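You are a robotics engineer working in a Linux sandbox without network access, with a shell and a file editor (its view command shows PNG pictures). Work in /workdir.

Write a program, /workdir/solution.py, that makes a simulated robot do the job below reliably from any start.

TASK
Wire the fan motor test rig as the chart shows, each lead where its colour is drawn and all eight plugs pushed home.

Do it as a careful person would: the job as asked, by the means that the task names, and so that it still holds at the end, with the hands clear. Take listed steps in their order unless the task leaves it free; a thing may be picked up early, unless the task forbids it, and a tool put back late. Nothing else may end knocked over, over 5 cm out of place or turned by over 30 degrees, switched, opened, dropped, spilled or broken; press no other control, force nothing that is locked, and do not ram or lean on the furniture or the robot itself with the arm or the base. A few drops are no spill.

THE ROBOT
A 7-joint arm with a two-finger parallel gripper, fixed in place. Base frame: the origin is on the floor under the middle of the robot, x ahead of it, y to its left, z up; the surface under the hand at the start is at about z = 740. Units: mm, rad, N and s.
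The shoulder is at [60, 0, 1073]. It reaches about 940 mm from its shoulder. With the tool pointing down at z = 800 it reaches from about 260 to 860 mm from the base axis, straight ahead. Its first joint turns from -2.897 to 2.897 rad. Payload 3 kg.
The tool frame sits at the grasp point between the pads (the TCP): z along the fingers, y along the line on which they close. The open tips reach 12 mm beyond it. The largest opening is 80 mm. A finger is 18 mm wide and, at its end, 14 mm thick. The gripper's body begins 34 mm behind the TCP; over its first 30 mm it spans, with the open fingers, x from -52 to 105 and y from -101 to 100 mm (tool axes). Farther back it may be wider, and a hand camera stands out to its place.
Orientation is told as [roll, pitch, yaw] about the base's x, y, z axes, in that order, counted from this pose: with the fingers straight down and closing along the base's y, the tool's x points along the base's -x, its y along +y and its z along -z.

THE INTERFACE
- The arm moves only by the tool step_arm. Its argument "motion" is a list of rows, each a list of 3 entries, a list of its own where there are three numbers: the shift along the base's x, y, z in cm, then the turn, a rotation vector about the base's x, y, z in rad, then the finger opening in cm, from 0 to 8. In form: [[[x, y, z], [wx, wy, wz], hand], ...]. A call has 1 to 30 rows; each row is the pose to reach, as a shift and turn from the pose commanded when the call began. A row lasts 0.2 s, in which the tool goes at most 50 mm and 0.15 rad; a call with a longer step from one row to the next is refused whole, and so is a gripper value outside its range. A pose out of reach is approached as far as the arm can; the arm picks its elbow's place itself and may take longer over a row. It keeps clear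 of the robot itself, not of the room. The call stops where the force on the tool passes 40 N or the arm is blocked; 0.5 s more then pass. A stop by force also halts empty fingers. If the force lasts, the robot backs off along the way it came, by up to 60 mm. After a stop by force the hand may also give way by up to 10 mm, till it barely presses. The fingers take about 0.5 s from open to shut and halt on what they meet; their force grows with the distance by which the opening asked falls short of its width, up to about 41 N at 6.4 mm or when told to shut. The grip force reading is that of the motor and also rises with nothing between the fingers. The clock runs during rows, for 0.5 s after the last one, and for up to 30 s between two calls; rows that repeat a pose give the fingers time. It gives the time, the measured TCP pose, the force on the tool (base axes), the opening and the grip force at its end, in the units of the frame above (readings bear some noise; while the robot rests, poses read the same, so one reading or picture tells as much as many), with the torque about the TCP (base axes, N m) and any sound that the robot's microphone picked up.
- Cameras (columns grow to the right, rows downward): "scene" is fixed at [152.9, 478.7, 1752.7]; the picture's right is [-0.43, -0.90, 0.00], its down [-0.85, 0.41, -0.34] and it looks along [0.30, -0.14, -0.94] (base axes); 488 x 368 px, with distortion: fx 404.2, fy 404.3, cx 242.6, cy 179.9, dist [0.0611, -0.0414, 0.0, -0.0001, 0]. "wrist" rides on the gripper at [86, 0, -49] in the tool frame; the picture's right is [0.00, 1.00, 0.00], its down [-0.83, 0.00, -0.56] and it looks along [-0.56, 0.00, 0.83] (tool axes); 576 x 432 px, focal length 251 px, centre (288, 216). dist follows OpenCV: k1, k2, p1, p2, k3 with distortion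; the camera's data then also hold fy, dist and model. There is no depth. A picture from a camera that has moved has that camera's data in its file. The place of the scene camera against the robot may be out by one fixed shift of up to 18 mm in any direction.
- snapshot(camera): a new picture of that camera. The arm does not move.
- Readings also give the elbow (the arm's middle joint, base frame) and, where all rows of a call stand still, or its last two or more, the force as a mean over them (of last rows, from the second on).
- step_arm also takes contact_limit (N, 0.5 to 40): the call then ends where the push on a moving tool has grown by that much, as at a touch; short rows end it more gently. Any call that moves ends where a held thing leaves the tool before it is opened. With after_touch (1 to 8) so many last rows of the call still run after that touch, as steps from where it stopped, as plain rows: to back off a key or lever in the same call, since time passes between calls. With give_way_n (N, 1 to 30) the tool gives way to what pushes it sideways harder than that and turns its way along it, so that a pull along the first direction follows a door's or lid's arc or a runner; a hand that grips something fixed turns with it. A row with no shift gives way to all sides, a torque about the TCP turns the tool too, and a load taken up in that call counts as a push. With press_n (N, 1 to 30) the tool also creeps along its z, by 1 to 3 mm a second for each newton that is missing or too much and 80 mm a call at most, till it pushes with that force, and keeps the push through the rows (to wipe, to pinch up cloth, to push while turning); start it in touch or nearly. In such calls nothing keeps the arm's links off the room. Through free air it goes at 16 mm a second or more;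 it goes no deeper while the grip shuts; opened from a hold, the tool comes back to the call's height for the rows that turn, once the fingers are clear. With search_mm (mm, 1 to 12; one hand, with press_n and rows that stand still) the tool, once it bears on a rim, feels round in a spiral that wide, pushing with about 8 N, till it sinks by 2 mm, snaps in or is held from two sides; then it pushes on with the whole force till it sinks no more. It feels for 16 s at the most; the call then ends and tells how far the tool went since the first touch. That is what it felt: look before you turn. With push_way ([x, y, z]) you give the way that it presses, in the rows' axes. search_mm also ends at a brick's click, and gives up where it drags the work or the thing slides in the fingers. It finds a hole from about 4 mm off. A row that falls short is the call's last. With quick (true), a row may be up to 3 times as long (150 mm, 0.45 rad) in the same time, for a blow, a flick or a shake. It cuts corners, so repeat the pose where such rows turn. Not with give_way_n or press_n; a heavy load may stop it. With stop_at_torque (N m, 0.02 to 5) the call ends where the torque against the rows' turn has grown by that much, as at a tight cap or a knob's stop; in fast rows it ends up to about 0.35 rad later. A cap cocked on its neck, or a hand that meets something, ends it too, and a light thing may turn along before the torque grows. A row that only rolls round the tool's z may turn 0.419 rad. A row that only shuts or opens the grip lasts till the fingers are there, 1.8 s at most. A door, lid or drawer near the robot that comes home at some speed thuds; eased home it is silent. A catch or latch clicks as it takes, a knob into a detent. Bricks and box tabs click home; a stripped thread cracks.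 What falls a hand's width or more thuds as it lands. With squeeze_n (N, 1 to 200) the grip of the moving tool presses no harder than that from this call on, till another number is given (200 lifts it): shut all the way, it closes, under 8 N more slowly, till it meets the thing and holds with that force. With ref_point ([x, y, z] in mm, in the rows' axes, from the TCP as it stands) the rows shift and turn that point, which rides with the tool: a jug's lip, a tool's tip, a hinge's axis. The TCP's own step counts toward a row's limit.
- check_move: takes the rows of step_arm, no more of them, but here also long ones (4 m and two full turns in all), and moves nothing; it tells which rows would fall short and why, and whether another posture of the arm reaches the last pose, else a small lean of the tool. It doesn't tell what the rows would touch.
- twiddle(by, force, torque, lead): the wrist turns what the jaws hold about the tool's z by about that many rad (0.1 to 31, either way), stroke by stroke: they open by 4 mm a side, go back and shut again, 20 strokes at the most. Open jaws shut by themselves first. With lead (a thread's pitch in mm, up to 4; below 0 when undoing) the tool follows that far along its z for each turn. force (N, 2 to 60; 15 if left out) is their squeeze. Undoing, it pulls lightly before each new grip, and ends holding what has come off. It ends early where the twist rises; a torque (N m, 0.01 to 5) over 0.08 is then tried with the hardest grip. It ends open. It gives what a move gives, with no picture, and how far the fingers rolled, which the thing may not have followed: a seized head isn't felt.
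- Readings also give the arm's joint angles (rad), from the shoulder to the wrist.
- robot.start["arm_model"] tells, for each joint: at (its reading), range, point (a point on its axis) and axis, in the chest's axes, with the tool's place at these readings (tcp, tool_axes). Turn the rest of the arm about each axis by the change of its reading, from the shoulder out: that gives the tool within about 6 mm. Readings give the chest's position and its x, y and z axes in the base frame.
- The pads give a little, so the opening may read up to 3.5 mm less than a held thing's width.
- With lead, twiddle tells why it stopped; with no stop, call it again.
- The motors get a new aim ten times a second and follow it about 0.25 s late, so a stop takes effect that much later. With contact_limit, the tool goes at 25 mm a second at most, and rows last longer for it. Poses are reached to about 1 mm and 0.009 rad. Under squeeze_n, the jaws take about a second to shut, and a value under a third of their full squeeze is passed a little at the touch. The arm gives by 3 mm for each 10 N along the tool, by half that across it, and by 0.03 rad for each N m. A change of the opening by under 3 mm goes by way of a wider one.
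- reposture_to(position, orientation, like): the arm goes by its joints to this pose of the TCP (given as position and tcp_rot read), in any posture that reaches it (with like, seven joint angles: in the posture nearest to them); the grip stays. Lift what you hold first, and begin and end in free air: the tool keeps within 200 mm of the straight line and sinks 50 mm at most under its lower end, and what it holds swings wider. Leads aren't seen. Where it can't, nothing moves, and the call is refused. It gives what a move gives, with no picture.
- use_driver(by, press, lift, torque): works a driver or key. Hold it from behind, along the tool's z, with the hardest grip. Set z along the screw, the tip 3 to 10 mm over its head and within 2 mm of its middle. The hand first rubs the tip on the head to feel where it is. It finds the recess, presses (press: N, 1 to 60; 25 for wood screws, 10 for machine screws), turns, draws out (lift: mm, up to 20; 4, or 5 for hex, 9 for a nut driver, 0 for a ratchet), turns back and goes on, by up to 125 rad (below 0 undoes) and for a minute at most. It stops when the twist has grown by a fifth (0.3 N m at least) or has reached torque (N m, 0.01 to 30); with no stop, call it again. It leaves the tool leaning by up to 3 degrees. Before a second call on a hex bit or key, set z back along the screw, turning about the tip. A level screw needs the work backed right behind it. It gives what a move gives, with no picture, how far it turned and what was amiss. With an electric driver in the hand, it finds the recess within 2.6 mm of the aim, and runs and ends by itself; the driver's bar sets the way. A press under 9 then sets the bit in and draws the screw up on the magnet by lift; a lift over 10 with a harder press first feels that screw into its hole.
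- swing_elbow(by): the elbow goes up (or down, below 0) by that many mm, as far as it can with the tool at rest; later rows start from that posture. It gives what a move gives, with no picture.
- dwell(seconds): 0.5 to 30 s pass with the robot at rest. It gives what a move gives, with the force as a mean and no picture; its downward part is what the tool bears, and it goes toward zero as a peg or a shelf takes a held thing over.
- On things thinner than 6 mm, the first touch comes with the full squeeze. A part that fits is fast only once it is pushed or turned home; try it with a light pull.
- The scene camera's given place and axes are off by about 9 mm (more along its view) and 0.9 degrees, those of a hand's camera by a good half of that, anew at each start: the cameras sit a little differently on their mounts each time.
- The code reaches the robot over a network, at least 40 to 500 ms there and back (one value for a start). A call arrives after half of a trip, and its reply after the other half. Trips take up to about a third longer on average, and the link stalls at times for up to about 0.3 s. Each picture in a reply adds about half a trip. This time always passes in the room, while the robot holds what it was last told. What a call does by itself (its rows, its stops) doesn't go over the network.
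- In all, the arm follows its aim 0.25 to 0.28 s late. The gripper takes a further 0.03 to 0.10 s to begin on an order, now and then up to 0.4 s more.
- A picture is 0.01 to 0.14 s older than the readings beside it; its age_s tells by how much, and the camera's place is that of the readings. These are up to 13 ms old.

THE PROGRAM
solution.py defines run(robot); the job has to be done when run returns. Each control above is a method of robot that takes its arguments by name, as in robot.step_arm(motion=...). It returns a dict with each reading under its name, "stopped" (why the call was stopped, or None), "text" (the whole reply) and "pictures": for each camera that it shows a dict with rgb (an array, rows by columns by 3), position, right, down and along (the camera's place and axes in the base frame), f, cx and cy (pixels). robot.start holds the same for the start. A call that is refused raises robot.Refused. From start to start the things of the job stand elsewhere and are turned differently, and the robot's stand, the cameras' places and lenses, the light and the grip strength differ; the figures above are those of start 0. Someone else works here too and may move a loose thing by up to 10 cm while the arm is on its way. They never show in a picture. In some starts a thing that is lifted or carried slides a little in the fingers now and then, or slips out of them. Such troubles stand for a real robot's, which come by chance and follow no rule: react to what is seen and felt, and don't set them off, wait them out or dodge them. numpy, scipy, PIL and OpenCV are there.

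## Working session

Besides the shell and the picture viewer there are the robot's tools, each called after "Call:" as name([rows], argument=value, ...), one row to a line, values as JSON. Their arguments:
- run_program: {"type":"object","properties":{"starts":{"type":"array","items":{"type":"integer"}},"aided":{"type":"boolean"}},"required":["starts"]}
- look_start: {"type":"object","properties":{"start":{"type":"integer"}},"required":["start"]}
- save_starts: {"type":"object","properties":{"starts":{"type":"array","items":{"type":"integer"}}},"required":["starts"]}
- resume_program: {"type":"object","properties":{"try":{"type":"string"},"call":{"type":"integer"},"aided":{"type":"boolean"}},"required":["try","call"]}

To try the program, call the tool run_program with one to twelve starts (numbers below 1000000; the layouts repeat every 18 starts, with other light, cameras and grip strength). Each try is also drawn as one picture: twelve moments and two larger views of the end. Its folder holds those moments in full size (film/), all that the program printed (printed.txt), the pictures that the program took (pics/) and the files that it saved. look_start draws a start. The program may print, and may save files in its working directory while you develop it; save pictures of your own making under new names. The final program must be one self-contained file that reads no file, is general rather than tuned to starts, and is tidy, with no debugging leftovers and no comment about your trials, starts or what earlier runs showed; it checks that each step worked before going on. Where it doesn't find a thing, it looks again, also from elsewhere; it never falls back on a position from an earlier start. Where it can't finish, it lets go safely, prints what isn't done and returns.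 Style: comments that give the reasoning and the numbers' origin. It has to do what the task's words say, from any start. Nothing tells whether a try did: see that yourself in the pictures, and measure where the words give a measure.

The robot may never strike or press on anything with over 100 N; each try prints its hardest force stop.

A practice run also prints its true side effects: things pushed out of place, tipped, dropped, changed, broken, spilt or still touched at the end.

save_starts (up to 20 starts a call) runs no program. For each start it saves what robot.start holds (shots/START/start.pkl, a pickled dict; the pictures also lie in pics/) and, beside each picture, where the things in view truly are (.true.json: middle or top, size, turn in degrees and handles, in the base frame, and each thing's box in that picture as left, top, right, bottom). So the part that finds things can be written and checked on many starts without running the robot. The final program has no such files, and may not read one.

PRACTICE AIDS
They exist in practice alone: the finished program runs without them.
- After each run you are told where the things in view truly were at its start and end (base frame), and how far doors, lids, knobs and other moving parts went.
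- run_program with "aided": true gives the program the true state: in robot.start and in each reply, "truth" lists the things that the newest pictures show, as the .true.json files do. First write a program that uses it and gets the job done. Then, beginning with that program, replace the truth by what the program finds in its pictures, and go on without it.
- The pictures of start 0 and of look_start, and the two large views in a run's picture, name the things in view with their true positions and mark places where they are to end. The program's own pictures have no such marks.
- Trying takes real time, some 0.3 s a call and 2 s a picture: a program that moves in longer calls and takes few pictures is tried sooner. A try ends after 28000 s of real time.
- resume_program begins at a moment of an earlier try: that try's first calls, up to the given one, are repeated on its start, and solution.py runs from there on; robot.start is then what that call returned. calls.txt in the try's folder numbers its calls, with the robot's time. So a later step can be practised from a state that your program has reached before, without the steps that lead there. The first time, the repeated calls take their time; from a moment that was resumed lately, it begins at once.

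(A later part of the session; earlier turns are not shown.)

Call:
run_program(starts=[73,77,86,78,87,80,81,84], aided=true)

```text
start 73: the program ran to its end; ended at 2661 s after 1082 calls; force stops 1, the hardest at 40 N; side effects: none; picture: runs/026_start73/film.png
truly, at the start (base frame, mm): red test lead middle [139.0, 456.0, 739.0]; red plug middle [152.0, 494.0, 747.0], turned 136.0 degrees; red plug middle [192.0, 514.0, 748.0], turned 113.0 degrees; yellow test lead middle [308.0, 556.0, 767.0]; yellow plug middle [287.0, 681.0, 747.0], turned 98.0 degrees; yellow plug middle [409.0, 436.0, 770.0], turned -45.0 degrees; blue test lead middle [797.0, 271.0, 750.0]; blue plug middle [718.0, 224.0, 747.0], turned -68.0 degrees; blue plug middle [753.0, 164.0, 747.0], turned -139.0 degrees; black test lead middle [481.0, 328.0, 755.0]; black plug middle [471.0, 433.0, 749.0], turned 137.0 degrees; black plug middle [583.0, 321.0, 752.0], turned -137.0 degrees
truly, at the end (base frame, mm): red test lead middle [342.0, 525.0, 779.0]; red plug middle [351.0, 616.0, 800.0], turned -88.0 degrees; red plug middle [428.0, 538.0, 800.0], turned -46.0 degrees; yellow test lead middle [319.0, 499.0, 786.0]; yellow plug middle [330.0, 363.0, 747.0], turned -38.0 degrees; yellow plug middle [320.0, 646.0, 800.0], turned -55.0 degrees; blue test lead middle [797.0, 271.0, 750.0]; blue plug middle [718.0, 224.0, 747.0], turned -68.0 degrees; blue plug middle [753.0, 164.0, 747.0], turned -139.0 degrees; black test lead middle [550.0, 336.0, 772.0]; black plug middle [411.0, 376.0, 766.0], turned 5.0 degrees; black plug middle [683.0, 289.0, 800.0], turned 47.0 degrees
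r=f(s,*a,**k)
  File "solution.py", line 1894, in connect
    self.straighten(step)
    ~~~~~~~~~~~~~~~^^^^^^
  File "solution.py", line 2175, in g
    r=f(s,*a,**k)
  File "solution.py", line 1882, in straighten
    if self.carry_to([p], lambda _: (self.route(p, R), [])) is not None:
       ~~~~~~~~~~~~~^^^^^^^^^^^^^^^^^^^^^^^^^^^^^^^^^^^^^^^
  File "solution.py", line 2176, in g
    if after: after(s,r,*a,**k)
              ~~~~~^^^^^^^^^^^^
  File "solution.py", line 2220, in <lambda>
    _wrap(Job,'carry_to',None,lambda s,r,places,f:_say('  carry_to FAILED',len(places)) if not r else _say('  seat h%d c%.1f'%(np.degrees(s.arm.angles(r.p,r.R)[0]),r.cost)) if hasattr(r,'frame') else None)
                                                                                               ^
ValueError: The truth value of an array with more than one element is ambiguous. Use a.any() or a.all()

seated 4 Cyel!70 Cyel Fred Fbla Cbla!332 Cbla Fyel Lred Cred!615 Cred Cred Fyel Lyel Fbla Cbla!1023 Cbla | calls 1082 sim 2660 real 3696

start 77: the program ran to its end; ended at 3319 s after 1397 calls; force stops 1, the hardest at 40 N; side effects: none; picture: runs/026_start77/film.png
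truly, at the start (base frame, mm): red test lead middle [249.0, 591.0, 747.0]; red plug middle [226.0, 674.0, 747.0], turned 102.0 degrees; red plug middle [233.0, 714.0, 747.0], turned -67.0 degrees; yellow test lead middle [443.0, 574.0, 784.0]; yellow plug middle [347.0, 681.0, 747.0], turned -76.0 degrees; yellow plug middle [565.0, 442.0, 766.0], turned 117.0 degrees; blue test lead middle [613.0, 278.0, 759.0]; blue plug middle [680.0, 356.0, 750.0], turned -66.0 degrees; blue plug middle [699.0, 271.0, 752.0], turned -155.0 degrees; black test lead middle [819.0, 91.0, 776.0]; black plug middle [843.0, 155.0, 747.0], turned 170.0 degrees; black plug middle [788.0, 161.0, 747.0], turned -26.0 degrees
truly, at the end (base frame, mm): red test lead middle [454.0, 507.0, 772.0]; red plug middle [498.0, 538.0, 800.0], turned -45.0 degrees; red plug middle [423.0, 613.0, 800.0], turned -44.0 degrees; yellow test lead middle [384.0, 628.0, 777.0]; yellow plug middle [371.0, 698.0, 747.0], turned 76.0 degrees; yellow plug middle [391.0, 645.0, 800.0], turned -45.0 degrees; blue test lead middle [651.0, 302.0, 777.0]; blue plug middle [681.0, 356.0, 750.0], turned -66.0 degrees; blue plug middle [714.0, 322.0, 804.0], turned -50.0 degrees; black test lead middle [819.0, 91.0, 776.0]; black plug middle [843.0, 155.0, 747.0], turned 170.0 degrees; black plug middle [788.0, 161.0, 747.0], turned -26.0 degrees
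Not done, because cap. No plug is home in: supply -, motor +, motor -, ammeter +, ammeter -
seated 3 Cyel Fred Cred Fred Cred Cyel!397 Fblu Cblu!513 Cblu!593 Cblu!672 Cblu!750 Cblu!827 Cblu!905 Cblu!984 Cblu!1062 Cblu!1141 Cblu!1218 Cblu!1296 Cblu!1374 | calls 1397 sim 3318 real 4892

start 86: the program ran to its end; ended at 2640 s after 1269 calls; force stops 2, the hardest at 40 N; side effects: none; picture: runs/026_start86/film.png
truly, at the start (base frame, mm): red test lead middle [332.0, 600.0, 758.0]; red plug middle [292.0, 667.0, 747.0], turned -101.0 degrees; red plug middle [438.0, 604.0, 753.0], turned 169.0 degrees; yellow test lead middle [498.0, 468.0, 760.0]; yellow plug middle [454.0, 574.0, 770.0], turned 133.0 degrees; yellow plug middle [583.0, 447.0, 769.0], turned 118.0 degrees; blue test lead middle [736.0, 327.0, 786.0]; blue plug middle [703.0, 334.0, 747.0], turned -120.0 degrees; blue plug middle [669.0, 374.0, 748.0], turned -122.0 degrees; black test lead middle [681.0, 234.0, 757.0]; black plug middle [786.0, 162.0, 747.0], turned 162.0 degrees; black plug middle [628.0, 358.0, 770.0], turned -45.0 degrees
truly, at the end (base frame, mm): red test lead middle [484.0, 474.0, 770.0]; red plug middle [462.0, 647.0, 800.0], turned -4.0 degrees; red plug middle [401.0, 390.0, 753.0], turned 10.0 degrees; yellow test lead middle [414.0, 586.0, 781.0]; yellow plug middle [425.0, 682.0, 800.0], turned -68.0 degrees; yellow plug middle [353.0, 481.0, 751.0], turned -131.0 degrees; blue test lead middle [663.0, 344.0, 775.0]; blue plug middle [594.0, 347.0, 763.0], turned -177.0 degrees; blue plug middle [682.0, 429.0, 800.0], turned 30.0 degrees; black test lead middle [631.0, 349.0, 776.0]; black plug middle [512.0, 386.0, 757.0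], turned 9.0 degrees; black plug middle [782.0, 325.0, 800.0], turned -54.0 degrees
r=f(s,*a,**k)
  File "solution.py", line 1894, in connect
    self.straighten(step)
    ~~~~~~~~~~~~~~~^^^^^^
  File "solution.py", line 2175, in g
    r=f(s,*a,**k)
  File "solution.py", line 1882, in straighten
    if self.carry_to([p], lambda _: (self.route(p, R), [])) is not None:
       ~~~~~~~~~~~~~^^^^^^^^^^^^^^^^^^^^^^^^^^^^^^^^^^^^^^^
  File "solution.py", line 2176, in g
    if after: after(s,r,*a,**k)
              ~~~~~^^^^^^^^^^^^
  File "solution.py", line 2220, in <lambda>
    _wrap(Job,'carry_to',None,lambda s,r,places,f:_say('  carry_to FAILED',len(places)) if not r else _say('  seat h%d c%.1f'%(np.degrees(s.arm.angles(r.p,r.R)[0]),r.cost)) if hasattr(r,'frame') else None)
                                                                                               ^
ValueError: The truth value of an array with more than one element is ambiguous. Use a.any() or a.all()

seated 4 Cyel Cbla Cred!256 Cred!328 Cred!409 Cred Fblu!540 Cblu!617 Cblu Lbla Fblu!811 Fred!856 Fred Cred!945 Cred!995 Cyel!1044 Cyel!1125 Cbla!1209 Cbla | calls 1269 sim 2640 real 4208

start 78: the program ran to its end; ended at 2235 s after 1100 calls; force stops 0; side effects: none; picture: runs/026_start78/film.png
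truly, at the start (base frame, mm): red test lead middle [311.0, 472.0, 765.0]; red plug middle [405.0, 429.0, 766.0], turned -74.0 degrees; red plug middle [294.0, 541.0, 747.0], turned -129.0 degrees; yellow test lead middle [353.0, 361.0, 755.0]; yellow plug middle [372.0, 500.0, 766.0], turned -5.0 degrees; yellow plug middle [494.0, 342.0, 766.0], turned -48.0 degrees; blue test lead middle [601.0, 108.0, 753.0]; blue plug middle [709.0, 120.0, 748.0], turned -130.0 degrees; blue plug middle [628.0, 174.0, 770.0], turned -45.0 degrees; black test lead middle [449.0, 247.0, 755.0]; black plug middle [471.0, 303.0, 770.0], turned -45.0 degrees; black plug middle [563.0, 262.0, 767.0], turned 171.0 degrees
truly, at the end (base frame, mm): red test lead middle [286.0, 464.0, 770.0]; red plug middle [426.0, 469.0, 800.0], turned -72.0 degrees; red plug middle [225.0, 465.0, 761.0], turned -73.0 degrees; yellow test lead middle [376.0, 412.0, 782.0]; yellow plug middle [540.0, 356.0, 800.0], turned -17.0 degrees; yellow plug middle [320.0, 575.0, 800.0], turned -45.0 degrees; blue test lead middle [545.0, 249.0, 776.0]; blue plug middle [644.0, 251.0, 800.0], turned -46.0 degrees; blue plug middle [570.0, 324.0, 800.0], turned -45.0 degrees; black test lead middle [443.0, 278.0, 761.0]; black plug middle [460.0, 434.0, 800.0], turned -44.0 degrees; black plug middle [512.0, 188.0, 761.0], turned -32.0 degrees
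r=f(s,*a,**k)
  File "solution.py", line 1894, in connect
    self.straighten(step)
    ~~~~~~~~~~~~~~~^^^^^^
  File "solution.py", line 2175, in g
    r=f(s,*a,**k)
  File "solution.py", line 1882, in straighten
    if self.carry_to([p], lambda _: (self.route(p, R), [])) is not None:
       ~~~~~~~~~~~~~^^^^^^^^^^^^^^^^^^^^^^^^^^^^^^^^^^^^^^^
  File "solution.py", line 2176, in g
    if after: after(s,r,*a,**k)
              ~~~~~^^^^^^^^^^^^
  File "solution.py", line 2220, in <lambda>
    _wrap(Job,'carry_to',None,lambda s,r,places,f:_say('  carry_to FAILED',len(places)) if not r else _say('  seat h%d c%.1f'%(np.degrees(s.arm.angles(r.p,r.R)[0]),r.cost)) if hasattr(r,'frame') else None)
                                                                                               ^
ValueError: The truth value of an array with more than one element is ambiguous. Use a.any() or a.all()

seated 6 Cblu Fbla Cred Fyel Fbla Fyel Cbla Cyel Fred Cred!661 Cyel Fblu Cred!840 Fbla Cblu Cbla!1040 Cbla | calls 1100 sim 2235 real 3452

start 87: the program ran to its end; ended at 2408 s after 1048 calls; force stops 0; side effects: none; picture: runs/026_start87/film.png
truly, at the start (base frame, mm): red test lead middle [371.0, 555.0, 760.0]; red plug middle [319.0, 719.0, 747.0], turned -71.0 degrees; red plug middle [530.0, 443.0, 748.0], turned -166.0 degrees; yellow test lead middle [336.0, 524.0, 750.0]; yellow plug middle [189.0, 674.0, 747.0], turned 145.0 degrees; yellow plug middle [465.0, 496.0, 768.0], turned 56.0 degrees; blue test lead middle [651.0, 52.0, 753.0]; blue plug middle [654.0, 82.0, 747.0], turned -164.0 degrees; blue plug middle [698.0, 156.0, 747.0], turned 132.0 degrees; black test lead middle [445.0, 285.0, 745.0]; black plug middle [440.0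, 387.0, 747.0], turned 92.0 degrees; black plug middle [493.0, 381.0, 747.0], turned 11.0 degrees
truly, at the end (base frame, mm): red test lead middle [361.0, 550.0, 777.0]; red plug middle [394.0, 648.0, 800.0], turned 39.0 degrees; red plug middle [463.0, 573.0, 800.0], turned -44.0 degrees; yellow test lead middle [460.0, 554.0, 802.0]; yellow plug middle [580.0, 463.0, 800.0], turned 52.0 degrees; yellow plug middle [356.0, 680.0, 800.0], turned -39.0 degrees; blue test lead middle [573.0, 322.0, 768.0]; blue plug middle [606.0, 430.0, 800.0], turned -34.0 degrees; blue plug middle [679.0, 357.0, 800.0], turned -45.0 degrees; black test lead middle [603.0, 389.0, 803.0]; black plug middle [718.0, 324.0, 800.0], turned 49.0 degrees; black plug middle [496.0, 540.0, 800.0], turned -39.0 degrees
All eight plugs are home: {'red': ['switch IN', 'supply +'], 'yellow': ['switch OUT', 'motor +'], 'blue': ['motor -', 'ammeter +'], 'black': ['supply -', 'ammeter -']}
seated 8 Cyel Lbla Cbla Lblu Cblu Cblu Lbla!508 Fred Cbla Cred Fred Cyel Lred Cred | calls 1048 sim 2407 real 3371

start 80: the program ran to its end; ended at 4470 s after 2066 calls; force stops 1, the hardest at 40 N; side effects: none; picture: runs/026_start80/film.png
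truly, at the start (base frame, mm): red test lead middle [373.0, 583.0, 754.0]; red plug middle [411.0, 603.0, 747.0], turned -34.0 degrees; red plug middle [451.0, 648.0, 747.0], turned -16.0 degrees; yellow test lead middle [621.0, 293.0, 780.0]; yellow plug middle [723.0, 268.0, 766.0], turned 30.0 degrees; yellow plug middle [626.0, 261.0, 770.0], turned 138.0 degrees; blue test lead middle [738.0, 77.0, 757.0]; blue plug middle [824.0, 72.0, 747.0], turned 161.0 degrees; blue plug middle [730.0, 148.0, 770.0], turned -45.0 degrees; black test lead middle [710.0, 138.0, 764.0]; black plug middle [774.0, 127.0, 747.0], turned 178.0 degrees; black plug middle [719.0, 180.0, 748.0], turned -10.0 degrees
truly, at the end (base frame, mm): red test lead middle [475.0, 437.0, 803.0]; red plug middle [459.0, 506.0, 800.0], turned -44.0 degrees; red plug middle [534.0, 431.0, 800.0], turned -44.0 degrees; yellow test lead middle [497.0, 433.0, 792.0]; yellow plug middle [427.0, 546.0, 800.0], turned -152.0 degrees; yellow plug middle [643.0, 324.0, 800.0], turned -89.0 degrees; blue test lead middle [643.0, 210.0, 790.0]; blue plug middle [750.0, 215.0, 800.0], turned -43.0 degrees; blue plug middle [676.0, 289.0, 800.0], turned -45.0 degrees; black test lead middle [667.0, 274.0, 803.0]; black plug middle [567.0, 398.0, 800.0], turned -29.0 degrees; black plug middle [784.0, 182.0, 800.0], turned -28.0 degrees
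All eight plugs are home: {'red': ['switch IN', 'supply +'], 'yellow': ['switch OUT', 'motor +'], 'blue': ['motor -', 'ammeter +'], 'black': ['supply -', 'ammeter -']}
seated 8 Cyel Cblu Fred Cred!243 Cred Fbla Fblu Fblu Fbla Fblu Fbla Cbla Cbla Fred!895 Lred Lred Cred Cred Pyel Cblu Fyel Cyel!1478 Cyel Lyel Lyel Lyel Lyel Lyel Lyel Cyel | calls 2066 sim 4469 real 6922

start 81: the program ran to its end; ended at 3122 s after 1412 calls; force stops 0; side effects: none; picture: runs/026_start81/film.png
truly, at the start (base frame, mm): red test lead middle [218.0, 652.0, 759.0]; red plug middle [248.0, 719.0, 747.0], turned -17.0 degrees; red plug middle [298.0, 725.0, 748.0], turned -159.0 degrees; yellow test lead middle [417.0, 430.0, 761.0]; yellow plug middle [352.0, 542.0, 766.0], turned 117.0 degrees; yellow plug middle [444.0, 460.0, 747.0], turned 57.0 degrees; blue test lead middle [617.0, 372.0, 791.0]; blue plug middle [647.0, 238.0, 770.0], turned 95.0 degrees; blue plug middle [497.0, 399.0, 751.0], turned 113.0 degrees; black test lead middle [444.0, 347.0, 754.0]; black plug middle [378.0, 523.0, 749.0], turned -103.0 degrees; black plug middle [550.0, 329.0, 770.0], turned 20.0 degrees
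truly, at the end (base frame, mm): red test lead middle [421.0, 493.0, 782.0]; red plug middle [358.0, 612.0, 800.0], turned 36.0 degrees; red plug middle [428.0, 538.0, 800.0], turned -45.0 degrees; yellow test lead middle [400.0, 483.0, 781.0]; yellow plug middle [322.0, 644.0, 800.0], turned -13.0 degrees; yellow plug middle [545.0, 430.0, 800.0], turned 78.0 degrees; blue test lead middle [489.0, 346.0, 769.0]; blue plug middle [349.0, 443.0, 747.0], turned -78.0 degrees; blue plug middle [578.0, 397.0, 800.0], turned 81.0 degrees; black test lead middle [525.0, 333.0, 792.0]; black plug middle [675.0, 291.0, 801.0], turned -81.0 degrees; black plug middle [463.0, 504.0, 800.0], turned 2.0 degrees
r=f(s,*a,**k)
  File "solution.py", line 1894, in connect
    self.straighten(step)
    ~~~~~~~~~~~~~~~^^^^^^
  File "solution.py", line 2175, in g
    r=f(s,*a,**k)
  File "solution.py", line 1882, in straighten
    if self.carry_to([p], lambda _: (self.route(p, R), [])) is not None:
       ~~~~~~~~~~~~~^^^^^^^^^^^^^^^^^^^^^^^^^^^^^^^^^^^^^^^
  File "solution.py", line 2176, in g
    if after: after(s,r,*a,**k)
              ~~~~~^^^^^^^^^^^^
  File "solution.py", line 2220, in <lambda>
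    _wrap(Job,'carry_to',None,lambda s,r,places,f:_say('  carry_to FAILED',len(places)) if not r else _say('  seat h%d c%.1f'%(np.degrees(s.arm.angles(r.p,r.R)[0]),r.cost)) if hasattr(r,'frame') else None)
                                                                                               ^
ValueError: The truth value of an array with more than one element is ambiguous. Use a.any() or a.all()

seated 7 Cblu Cyel Fred Fbla Fred Fyel Cbla Fbla Lbla Cred Cred Fyel Lyel Cyel Cbla Pblu!1068 Cblu Pblu Cblu Cblu!1362 Cblu | calls 1412 sim 3122 real 5092

start 84: the program ran to its end; ended at 3801 s after 1697 calls; force stops 4, the hardest at 57 N; side effects: none; picture: runs/026_start84/film.png
truly, at the start (base frame, mm): red test lead middle [384.0, 617.0, 744.0]; red plug middle [418.0, 707.0, 747.0], turned -74.0 degrees; red plug middle [388.0, 666.0, 747.0], turned -136.0 degrees; yellow test lead middle [529.0, 361.0, 777.0]; yellow plug middle [623.0, 281.0, 747.0], turned -47.0 degrees; yellow plug middle [468.0, 463.0, 763.0], turned 162.0 degrees; blue test lead middle [735.0, 148.0, 772.0]; blue plug middle [789.0, 45.0, 747.0], turned -127.0 degrees; blue plug middle [767.0, 138.0, 747.0], turned 36.0 degrees; black test lead middle [584.0, 212.0, 757.0]; black plug middle [638.0, 243.0, 770.0], turned -20.0 degrees; black plug middle [604.0, 346.0, 766.0], turned -5.0 degrees
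truly, at the end (base frame, mm): red test lead middle [428.0, 452.0, 780.0]; red plug middle [534.0, 432.0, 800.0], turned -46.0 degrees; red plug middle [461.0, 505.0, 800.0], turned -15.0 degrees; yellow test lead middle [659.0, 175.0, 775.0]; yellow plug middle [660.0, 242.0, 762.0], turned -135.0 degrees; yellow plug middle [646.0, 71.0, 747.0], turned -92.0 degrees; blue test lead middle [626.0, 194.0, 768.0]; blue plug middle [677.0, 288.0, 800.0], turned -31.0 degrees; blue plug middle [612.0, 168.0, 753.0], turned 37.0 degrees; black test lead middle [665.0, 249.0, 794.0]; black plug middle [571.0, 398.0, 800.0], turned 20.0 degrees; black plug middle [785.0, 181.0, 800.0], turned -12.0 degrees
Not done, because cap. No plug is home in: switch OUT, motor +, ammeter +
seated 5 Fbla Fblu Fyel Cblu Cbla Cyel!381 Fred Lred Cred Cred!629 Cred!706 Cred Lbla Cyel!893 Fyel Cyel!991 Cyel!1069 Cyel!1121 Fbla Fblu!1233 Fblu!1285 Fblu Cbla Cblu!1481 Cyel!1534 Lyel Cyel!1628 Lyel!1672 | calls 1697 sim 3800 real 6811
```

```bash
cd /workdir
cat lg.py; python lh.py 026 73 77 | cut -c1-230
```

```text
import sys,glob,re
# lg.py RUN [starts] [f]: compact steps; f = failed only
run=sys.argv[1]; only=[a for a in sys.argv[2:] if a.isdigit()]; F='f' in sys.argv[2:]; K=[a for a in sys.argv[2:] if a in('fetch','connect','lay_out')]
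lo=[int(a[1:]) for a in sys.argv[2:] if a[0]=='>' or a[0]=='n']; lo=lo[0] if lo else 0
for d in sorted(glob.glob(f'runs/{run}_*')):
    st=d.split('start')[1]
    if only and st not in only: continue
    T=open(d+'/log.txt').read()
    for m in re.finditer(r'\[(\d+) \d+s\] STEP (.*?)  -> (\w+)',T,re.S):
        n,b,res=m.groups()
        if F and res=='True' or K and not b.startswith(K[0]) or int(n)<lo: continue
        L=[re.sub(r'^\[(\d+) \d+s\]\s*','',l) for l in b.split('\n')[:-1]]
        o=[]
        for l in L:
            l=re.sub(r'\s+',' ',l).replace('[ ','[').replace(' ]',']').replace('None','').replace('True','T').replace('False','F!')
            l=re.sub(r'stop: CONTACT F (\[.*?\]).*',lambda k:'X%s'%[round(float(x)) for x in k.group(1)[1:-1].split(',')],l)
            l=re.sub(r'pressed \[.*? (\S+)\] \[.*?\]',r'P z\1',l).replace('it sank and bears again, or is h','sank').replace('array','')
            l=re.sub(r'take T w (\S+) off.*',r'w\1',l); l=re.sub(r'laid \(\((.*?)\), .*?dz(\S+)\', \'(h\S+)\'\)',r'laid\1 dz\2 \3',l)
            l=re.sub(r'(-?\d+\.\d)\d*',r'\1',l); l=re.sub(r'\.(?=[ \]])','',l); l=re.sub(r'regrasp T.*','',l); l=l.replace('insert T','IN')
            if l.strip(): o.append(l[:100])
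        print(st,n,'OK' if res=='True' else 'FAIL','|','; '.join(o).replace(', ',','))
73 45! C yel c-1.0 at[-85 44 40] h0 t1 a0 q0.6 s2.8 sock0; w13.7; seat h0 c0.0; X[0,0,2]; insert F!; laid T [-191 137] h-75
73 108 C yel c1.1 at[-192 151 27] h-42 t34 a0 q0.6 s2.6 sock0; w13.8; seat h-29 c0.1; P15 z82.0 [1 1 -13]; P28 z77.5 snap; TWIST F! left 29; H-0.2; IN
73 178 F red c3.4 at[-246 232 8] h171 t0 g57(hid0); w2.2; dn[-192 -23 30]
73 231 F black c3.9 at[-84 -154 31] h-9 t0 g82(hid24); w1.8; dn[-205 -221 30]
73 285! C black c2.3 at[-163 -235 9] h75 t20 a-76 q0.6 s0.8 sock7; w18.1; seat h-150 c2.1; P15 z89.5 [-1 -1 -10]; P28 z83.2 snap; w18.9; torque [0.3 0 0]; TWIST T left 0; TWIST F! left 0; H2.2; insert F!
73 372 C black c-0.8 at[0 -249 71] h-90 t0 a0 q1.0 s1.0 sock7; w18.5; pop; seat h-90 c0.0; SWEEP; P15 z80.9 snap [0 0 -16]; TWIST F! left 0; H-0.1; IN
73 460 F yel c3.6 at[19 323 36] h132 t24 g62(hid0); w2.5; dn[-150 173 30]
73 514 L red c5.8 at[-158 12 7] h19 t0 a90 q0.7 s1.9; w13.3; laid T [-162 341] h14
73 571! C red c2.1 at[-284 136 7] h40 t35 a55 q0.6 s1.4 sock2; w13.2; seat h35 c2.5; P15 z66.6 [3 -10 -35]; P28 z66.5; P15 z66.2 [-5 0 0]; P28 z66.4; P15 z66.6 [-3 -4 -9]; P28 z66.6; insert F!; X[0,1,2]; carry_
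73 647 C red c2.0 at[-196 47 7] h23 t13 a-76 q0.5 s1.6 sock2; w13.1; seat h174 c1.9; P15 z79.8 snap [-2 0 -17]; w13.0; torque [1.4 0.9 0.1]; TWIST T left 0; TWIST F! left 0; H-0.4; IN
73 726 C red c2.2 at[-192 229 9] h126 t34 a55 q0.7 s1.6 sock1; w18.5; seat h54 c2.1; P15 z81.3 snap [-1 1 -18]; unw; w18.6; torque [1 1.1 -0.2]; TWIST T left 0; TWIST F! left 0; H-0.5; IN
73 807 F yel c4.1 at[-149 160 29] h85 t0 g57(hid0); w2.4; dn[-199 -0 30]
73 861 L yel c6.6 at[-149 25 7] h169 t9 a-100 q0.6 s1.5; w13.3; laid T [-192 28] h90
73 919 F black c4.5 at[-64 -40 25] h25 t0 g148(hid79); w2.2; dn[-170 -150 30]
73 973! C black c1.7 at[-177 -94 7] h-32 t13 a-76 q0.5 s2.2 sock3; w13.3; seat h174 c2.1; P15 z85.4 [-4 -2 -12]; P28 z82.1; X[2,1,0]; w13.2; torque [-0.9 0.7 -0.3]; TWIST T left 0; TWIST F! left 0; H2.9; insert
77 45 C yel c1.0 at[-31 -10 38] h91 t17 a-15 q0.7 s2.3 sock0; w13.4; seat h186 c1.0; P15 z84.1 snap [0 -1 -7]; unw; w13.6; torque [-0.3 -0.7 -0.4]; TWIST T left 0; TWIST F! left 0; H0.7; IN
77 129 F red c3.3 at[-144 348 11] h187 t0 g65(hid0); w2.7; dn[-211 145 30]
77 174 C red c2.9 at[-128 309 9] h-25 t30 a55 q0.6 s4.0 sock1; w13.4; seat h35 c2.0; P15 z82.0 snap [-2 -2 -18]; w13.6; torque [-1 -0.2 0.4]; X[-1,-2,-3]; ASIDE (np.float64(-1.0),); TWIST T left 0; TWIST F! lef
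77 254 F red c3.4 at[-156 152 24] h175 t0 g74(hid0); w2.4; dn[-200 -20 30]
77 305 C red c2.2 at[-158 30 7] h56 t21 a-68 q0.7 s1.9 sock2; w13.1; seat h167 c2.2; X[3,0,0]; P15 z87.3 snap [0 0 -7]; w13.4; torque [-0.6 0.7 -0.1]; TWIST T left 0; TWIST F! left 0; H0.7; IN
77 383! C yel c3.5 at[-19 313 7] h-31 t30 a-60 q0.6 s1.2 sock4; X[-1,0,3]; HARD40; w0.1
77 435 F blue c3.5 at[-83 -208 39] h-12 t0 g60(hid0); w2.7; dn[-199 -192 30]
77 477! C blue c1.6 at[-181 -228 8] h33 t23 a-68 q0.7 s1.2 sock6; w13.6; seat h-174 c1.1; P15 z83.6 [-1 -2 -13]; P28 z80.4 snap; unw; TWIST F! left -6; H3.2; insert F!
77 543! C blue c-1.0 at[0 -203 72] h6 t0 a0 q1.0 s1.0 sock6; w13.5; pop; seat h6 c0.0; SWEEP; X[2,0,-1]; P15 z82.0 [0 -1 -12]; P28 z78.9; X[2,3,0]; TWIST F! left -6; H4.7; insert F!
77 621! C blue c-0.3 at[0 -203 74] h96 t0 a0 q1.0 s1.0 sock6; w13.5; seat h96 c0.0; SWEEP; P15 z88.5 [-1 -1 -3]; P28 z87.1; X[0,1,2]; TWIST F! left -6; H4.3; insert F!
77 700! C blue c0.0 at[0 -203 73] h-83 t0 a0 q1.0 s1.0 sock6; w13.5; seat h-83 c0.0; SWEEP; P15 z86.6 [-2 -2 -3]; P28 z85.3; TWIST F! left -6; snap; H4.3; insert F!
77 778! C blue c0.4 at[0 -203 73] h6 t29 a30 q1.0 s1.0 sock6; w13.7; pop; seat h6 c0.0; SWEEP; P15 z82.2 [-1 -1 -14]; P28 z80.4 snap; TWIST F! left -6; H3.9; insert F!
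77 855! C blue c1.4 at[0 -203 73] h96 t29 a-30 q1.0 s1.0 sock6; w13.5; pop; seat h90 c0.5; SWEEP; P15 z86.2 [-2 0 -3]; P28 z84.7 snap; TWIST F! left 0; H4.0; insert F!
77 933! C blue c1.4 at[0 -203 73] h155 t29 a-30 q1.0 s1.0 sock6; w17.6; pop; seat h156 c0.3; SWEEP; X[0,-1,2]; P15 z87.7 [1 0 -6]; P28 z80.7 snap; TWIST F! left 24; H3.6; insert F!
77 1012! C blue c1.2 at[0 -203 73] h-36 t0 a0 q1.0 s1.0 sock6; w13.5; pop; seat h0 c0.2; SWEEP; P15 z80.0 [1 0 -3]; P28 z78.1; TWIST F! left 0; H4.2; insert F!
77 1090! C blue c2.3 at[0 -203 73] h180 t0 a0 q1.0 s1.0 sock6; w13.5; seat h150 c0.7; SWEEP; P15 z74.9 [-1 -1 -13]; P28 z72.8; X[3,0,0]; TWIST F! left 29; H4.2; insert F!
77 1169! C blue c1.7 at[0 -203 73] h59 t0 a0 q1.0 s1.0 sock6; w13.3; seat h83 c0.1; SWEEP; X[-2,0,1]; X[0,-2,0]; P15 z88.0 [-2 -1 -3]; P28 z85.4 snap; TWIST F! left 6; H2.2; insert F!
77 1246! C blue c2.8 at[0 -203 71] h-108 t29 a-30 q1.0 s1.0 sock6; w13.4; pop; seat h-108 c0.5; SWEEP; X[0,-1,-2]; P15 z86.1 [0 2 -3]; P28 z84.6; TWIST F! left 18; H4.5; insert F!
77 1324! C blue c2.8 at[0 -203 73] h-30 t29 a30 q1.0 s1.0 sock6; w13.5; seat h-6 c0.1; SWEEP; P15 z74.0 [0 0 -3]; P28 z72.7; TWIST F! left 6; H4.5; insert F!
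```

```bash
cd /workdir && wc -l src/*.py && cat build.sh && cat lh.py
```

```text
    96 src/a_base.py
   136 src/b_rig.py
   202 src/c_sight.py
    41 src/c_wiring.py
   251 src/d_plug.py
    86 src/e_cable.py
   170 src/f_arm.py
   155 src/g_room.py
   353 src/h_plan.py
   605 src/i_job.py
   133 src/z_debug.py
  2228 total
#!/bin/bash
cd /workdir
python - "$@" <<'P'
import glob,sys
files=sorted(glob.glob('src/[a-y]_*.py'))+[f if f!='debug' else 'src/z_debug.py' for f in sys.argv[1:]]
open('solution.py','w').write('\n\n'.join(open(f).read().rstrip('\n')+'\n' for f in files))
P
python -c "import ast;ast.parse(open('solution.py').read())" && wc -l solution.py
import sys,subprocess,re
# very compact lg
T=subprocess.run(['python','lg.py']+sys.argv[1:],capture_output=True,text=True).stdout
for l in T.split('\n'):
    l=re.sub(r' err\[[^]]*\] dt-?\d+','',l); l=re.sub(r'held T w [^;]*;','',l); l=re.sub(r'P1 z[^;]*;','',l)
    l=re.sub(r'X\[-?[01],-?[01],-?[01]\];','',l); l=re.sub(r' pz\S+ spot\[[^]]*\]','',l); l=re.sub(r'(\d)\.\d(?=[ \]])',r'\1',l) if 0 else l
    l=re.sub(r'set_down \[(-?\d+)\S* (-?\d+)\S* (\d+)\S*\] w \S+',r'dn[\1 \2 \3]',l); l=re.sub(r' end\[[^]]*\]','',l)
    l=re.sub(r"short \[[^]]*\] wanted \[[^]]*89.3\] \[[^]]*\];","",l); l=re.sub(r"stop: stopped in row \d+: the force on the tool passed its limit at (\d+) N[^;]*",r"HARD\1",l); l=re.sub(r"stop: stopped in row \d+: the held thing left[^;]*","SLIP",l); l=re.sub(r"stop: (CONTACT )?(pop|thud|snap)[^;]*",r"\2",l); l=l.replace("connect","C").replace('lay_out','L').replace('fetch','F').replace(' OK |','').replace(' FAIL |','!').replace('yellow','yel').replace('hang','g')
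    l=re.sub(r' F-?\d+ ',' ',l); l=re.sub(r"HOME \d (T|F!) \S+ F?-?\d* ?light (\S+) true \[[^]]*\]",r"H\2",l); l=re.sub(r'unwind \[[^;]*;','unw;',l); l=re.sub(r'check: [^;]*;','chk;',l); l=re.sub(r'\s+',' ',l).replace(' ;',';')
    if l.strip(): print(l[:210])
```

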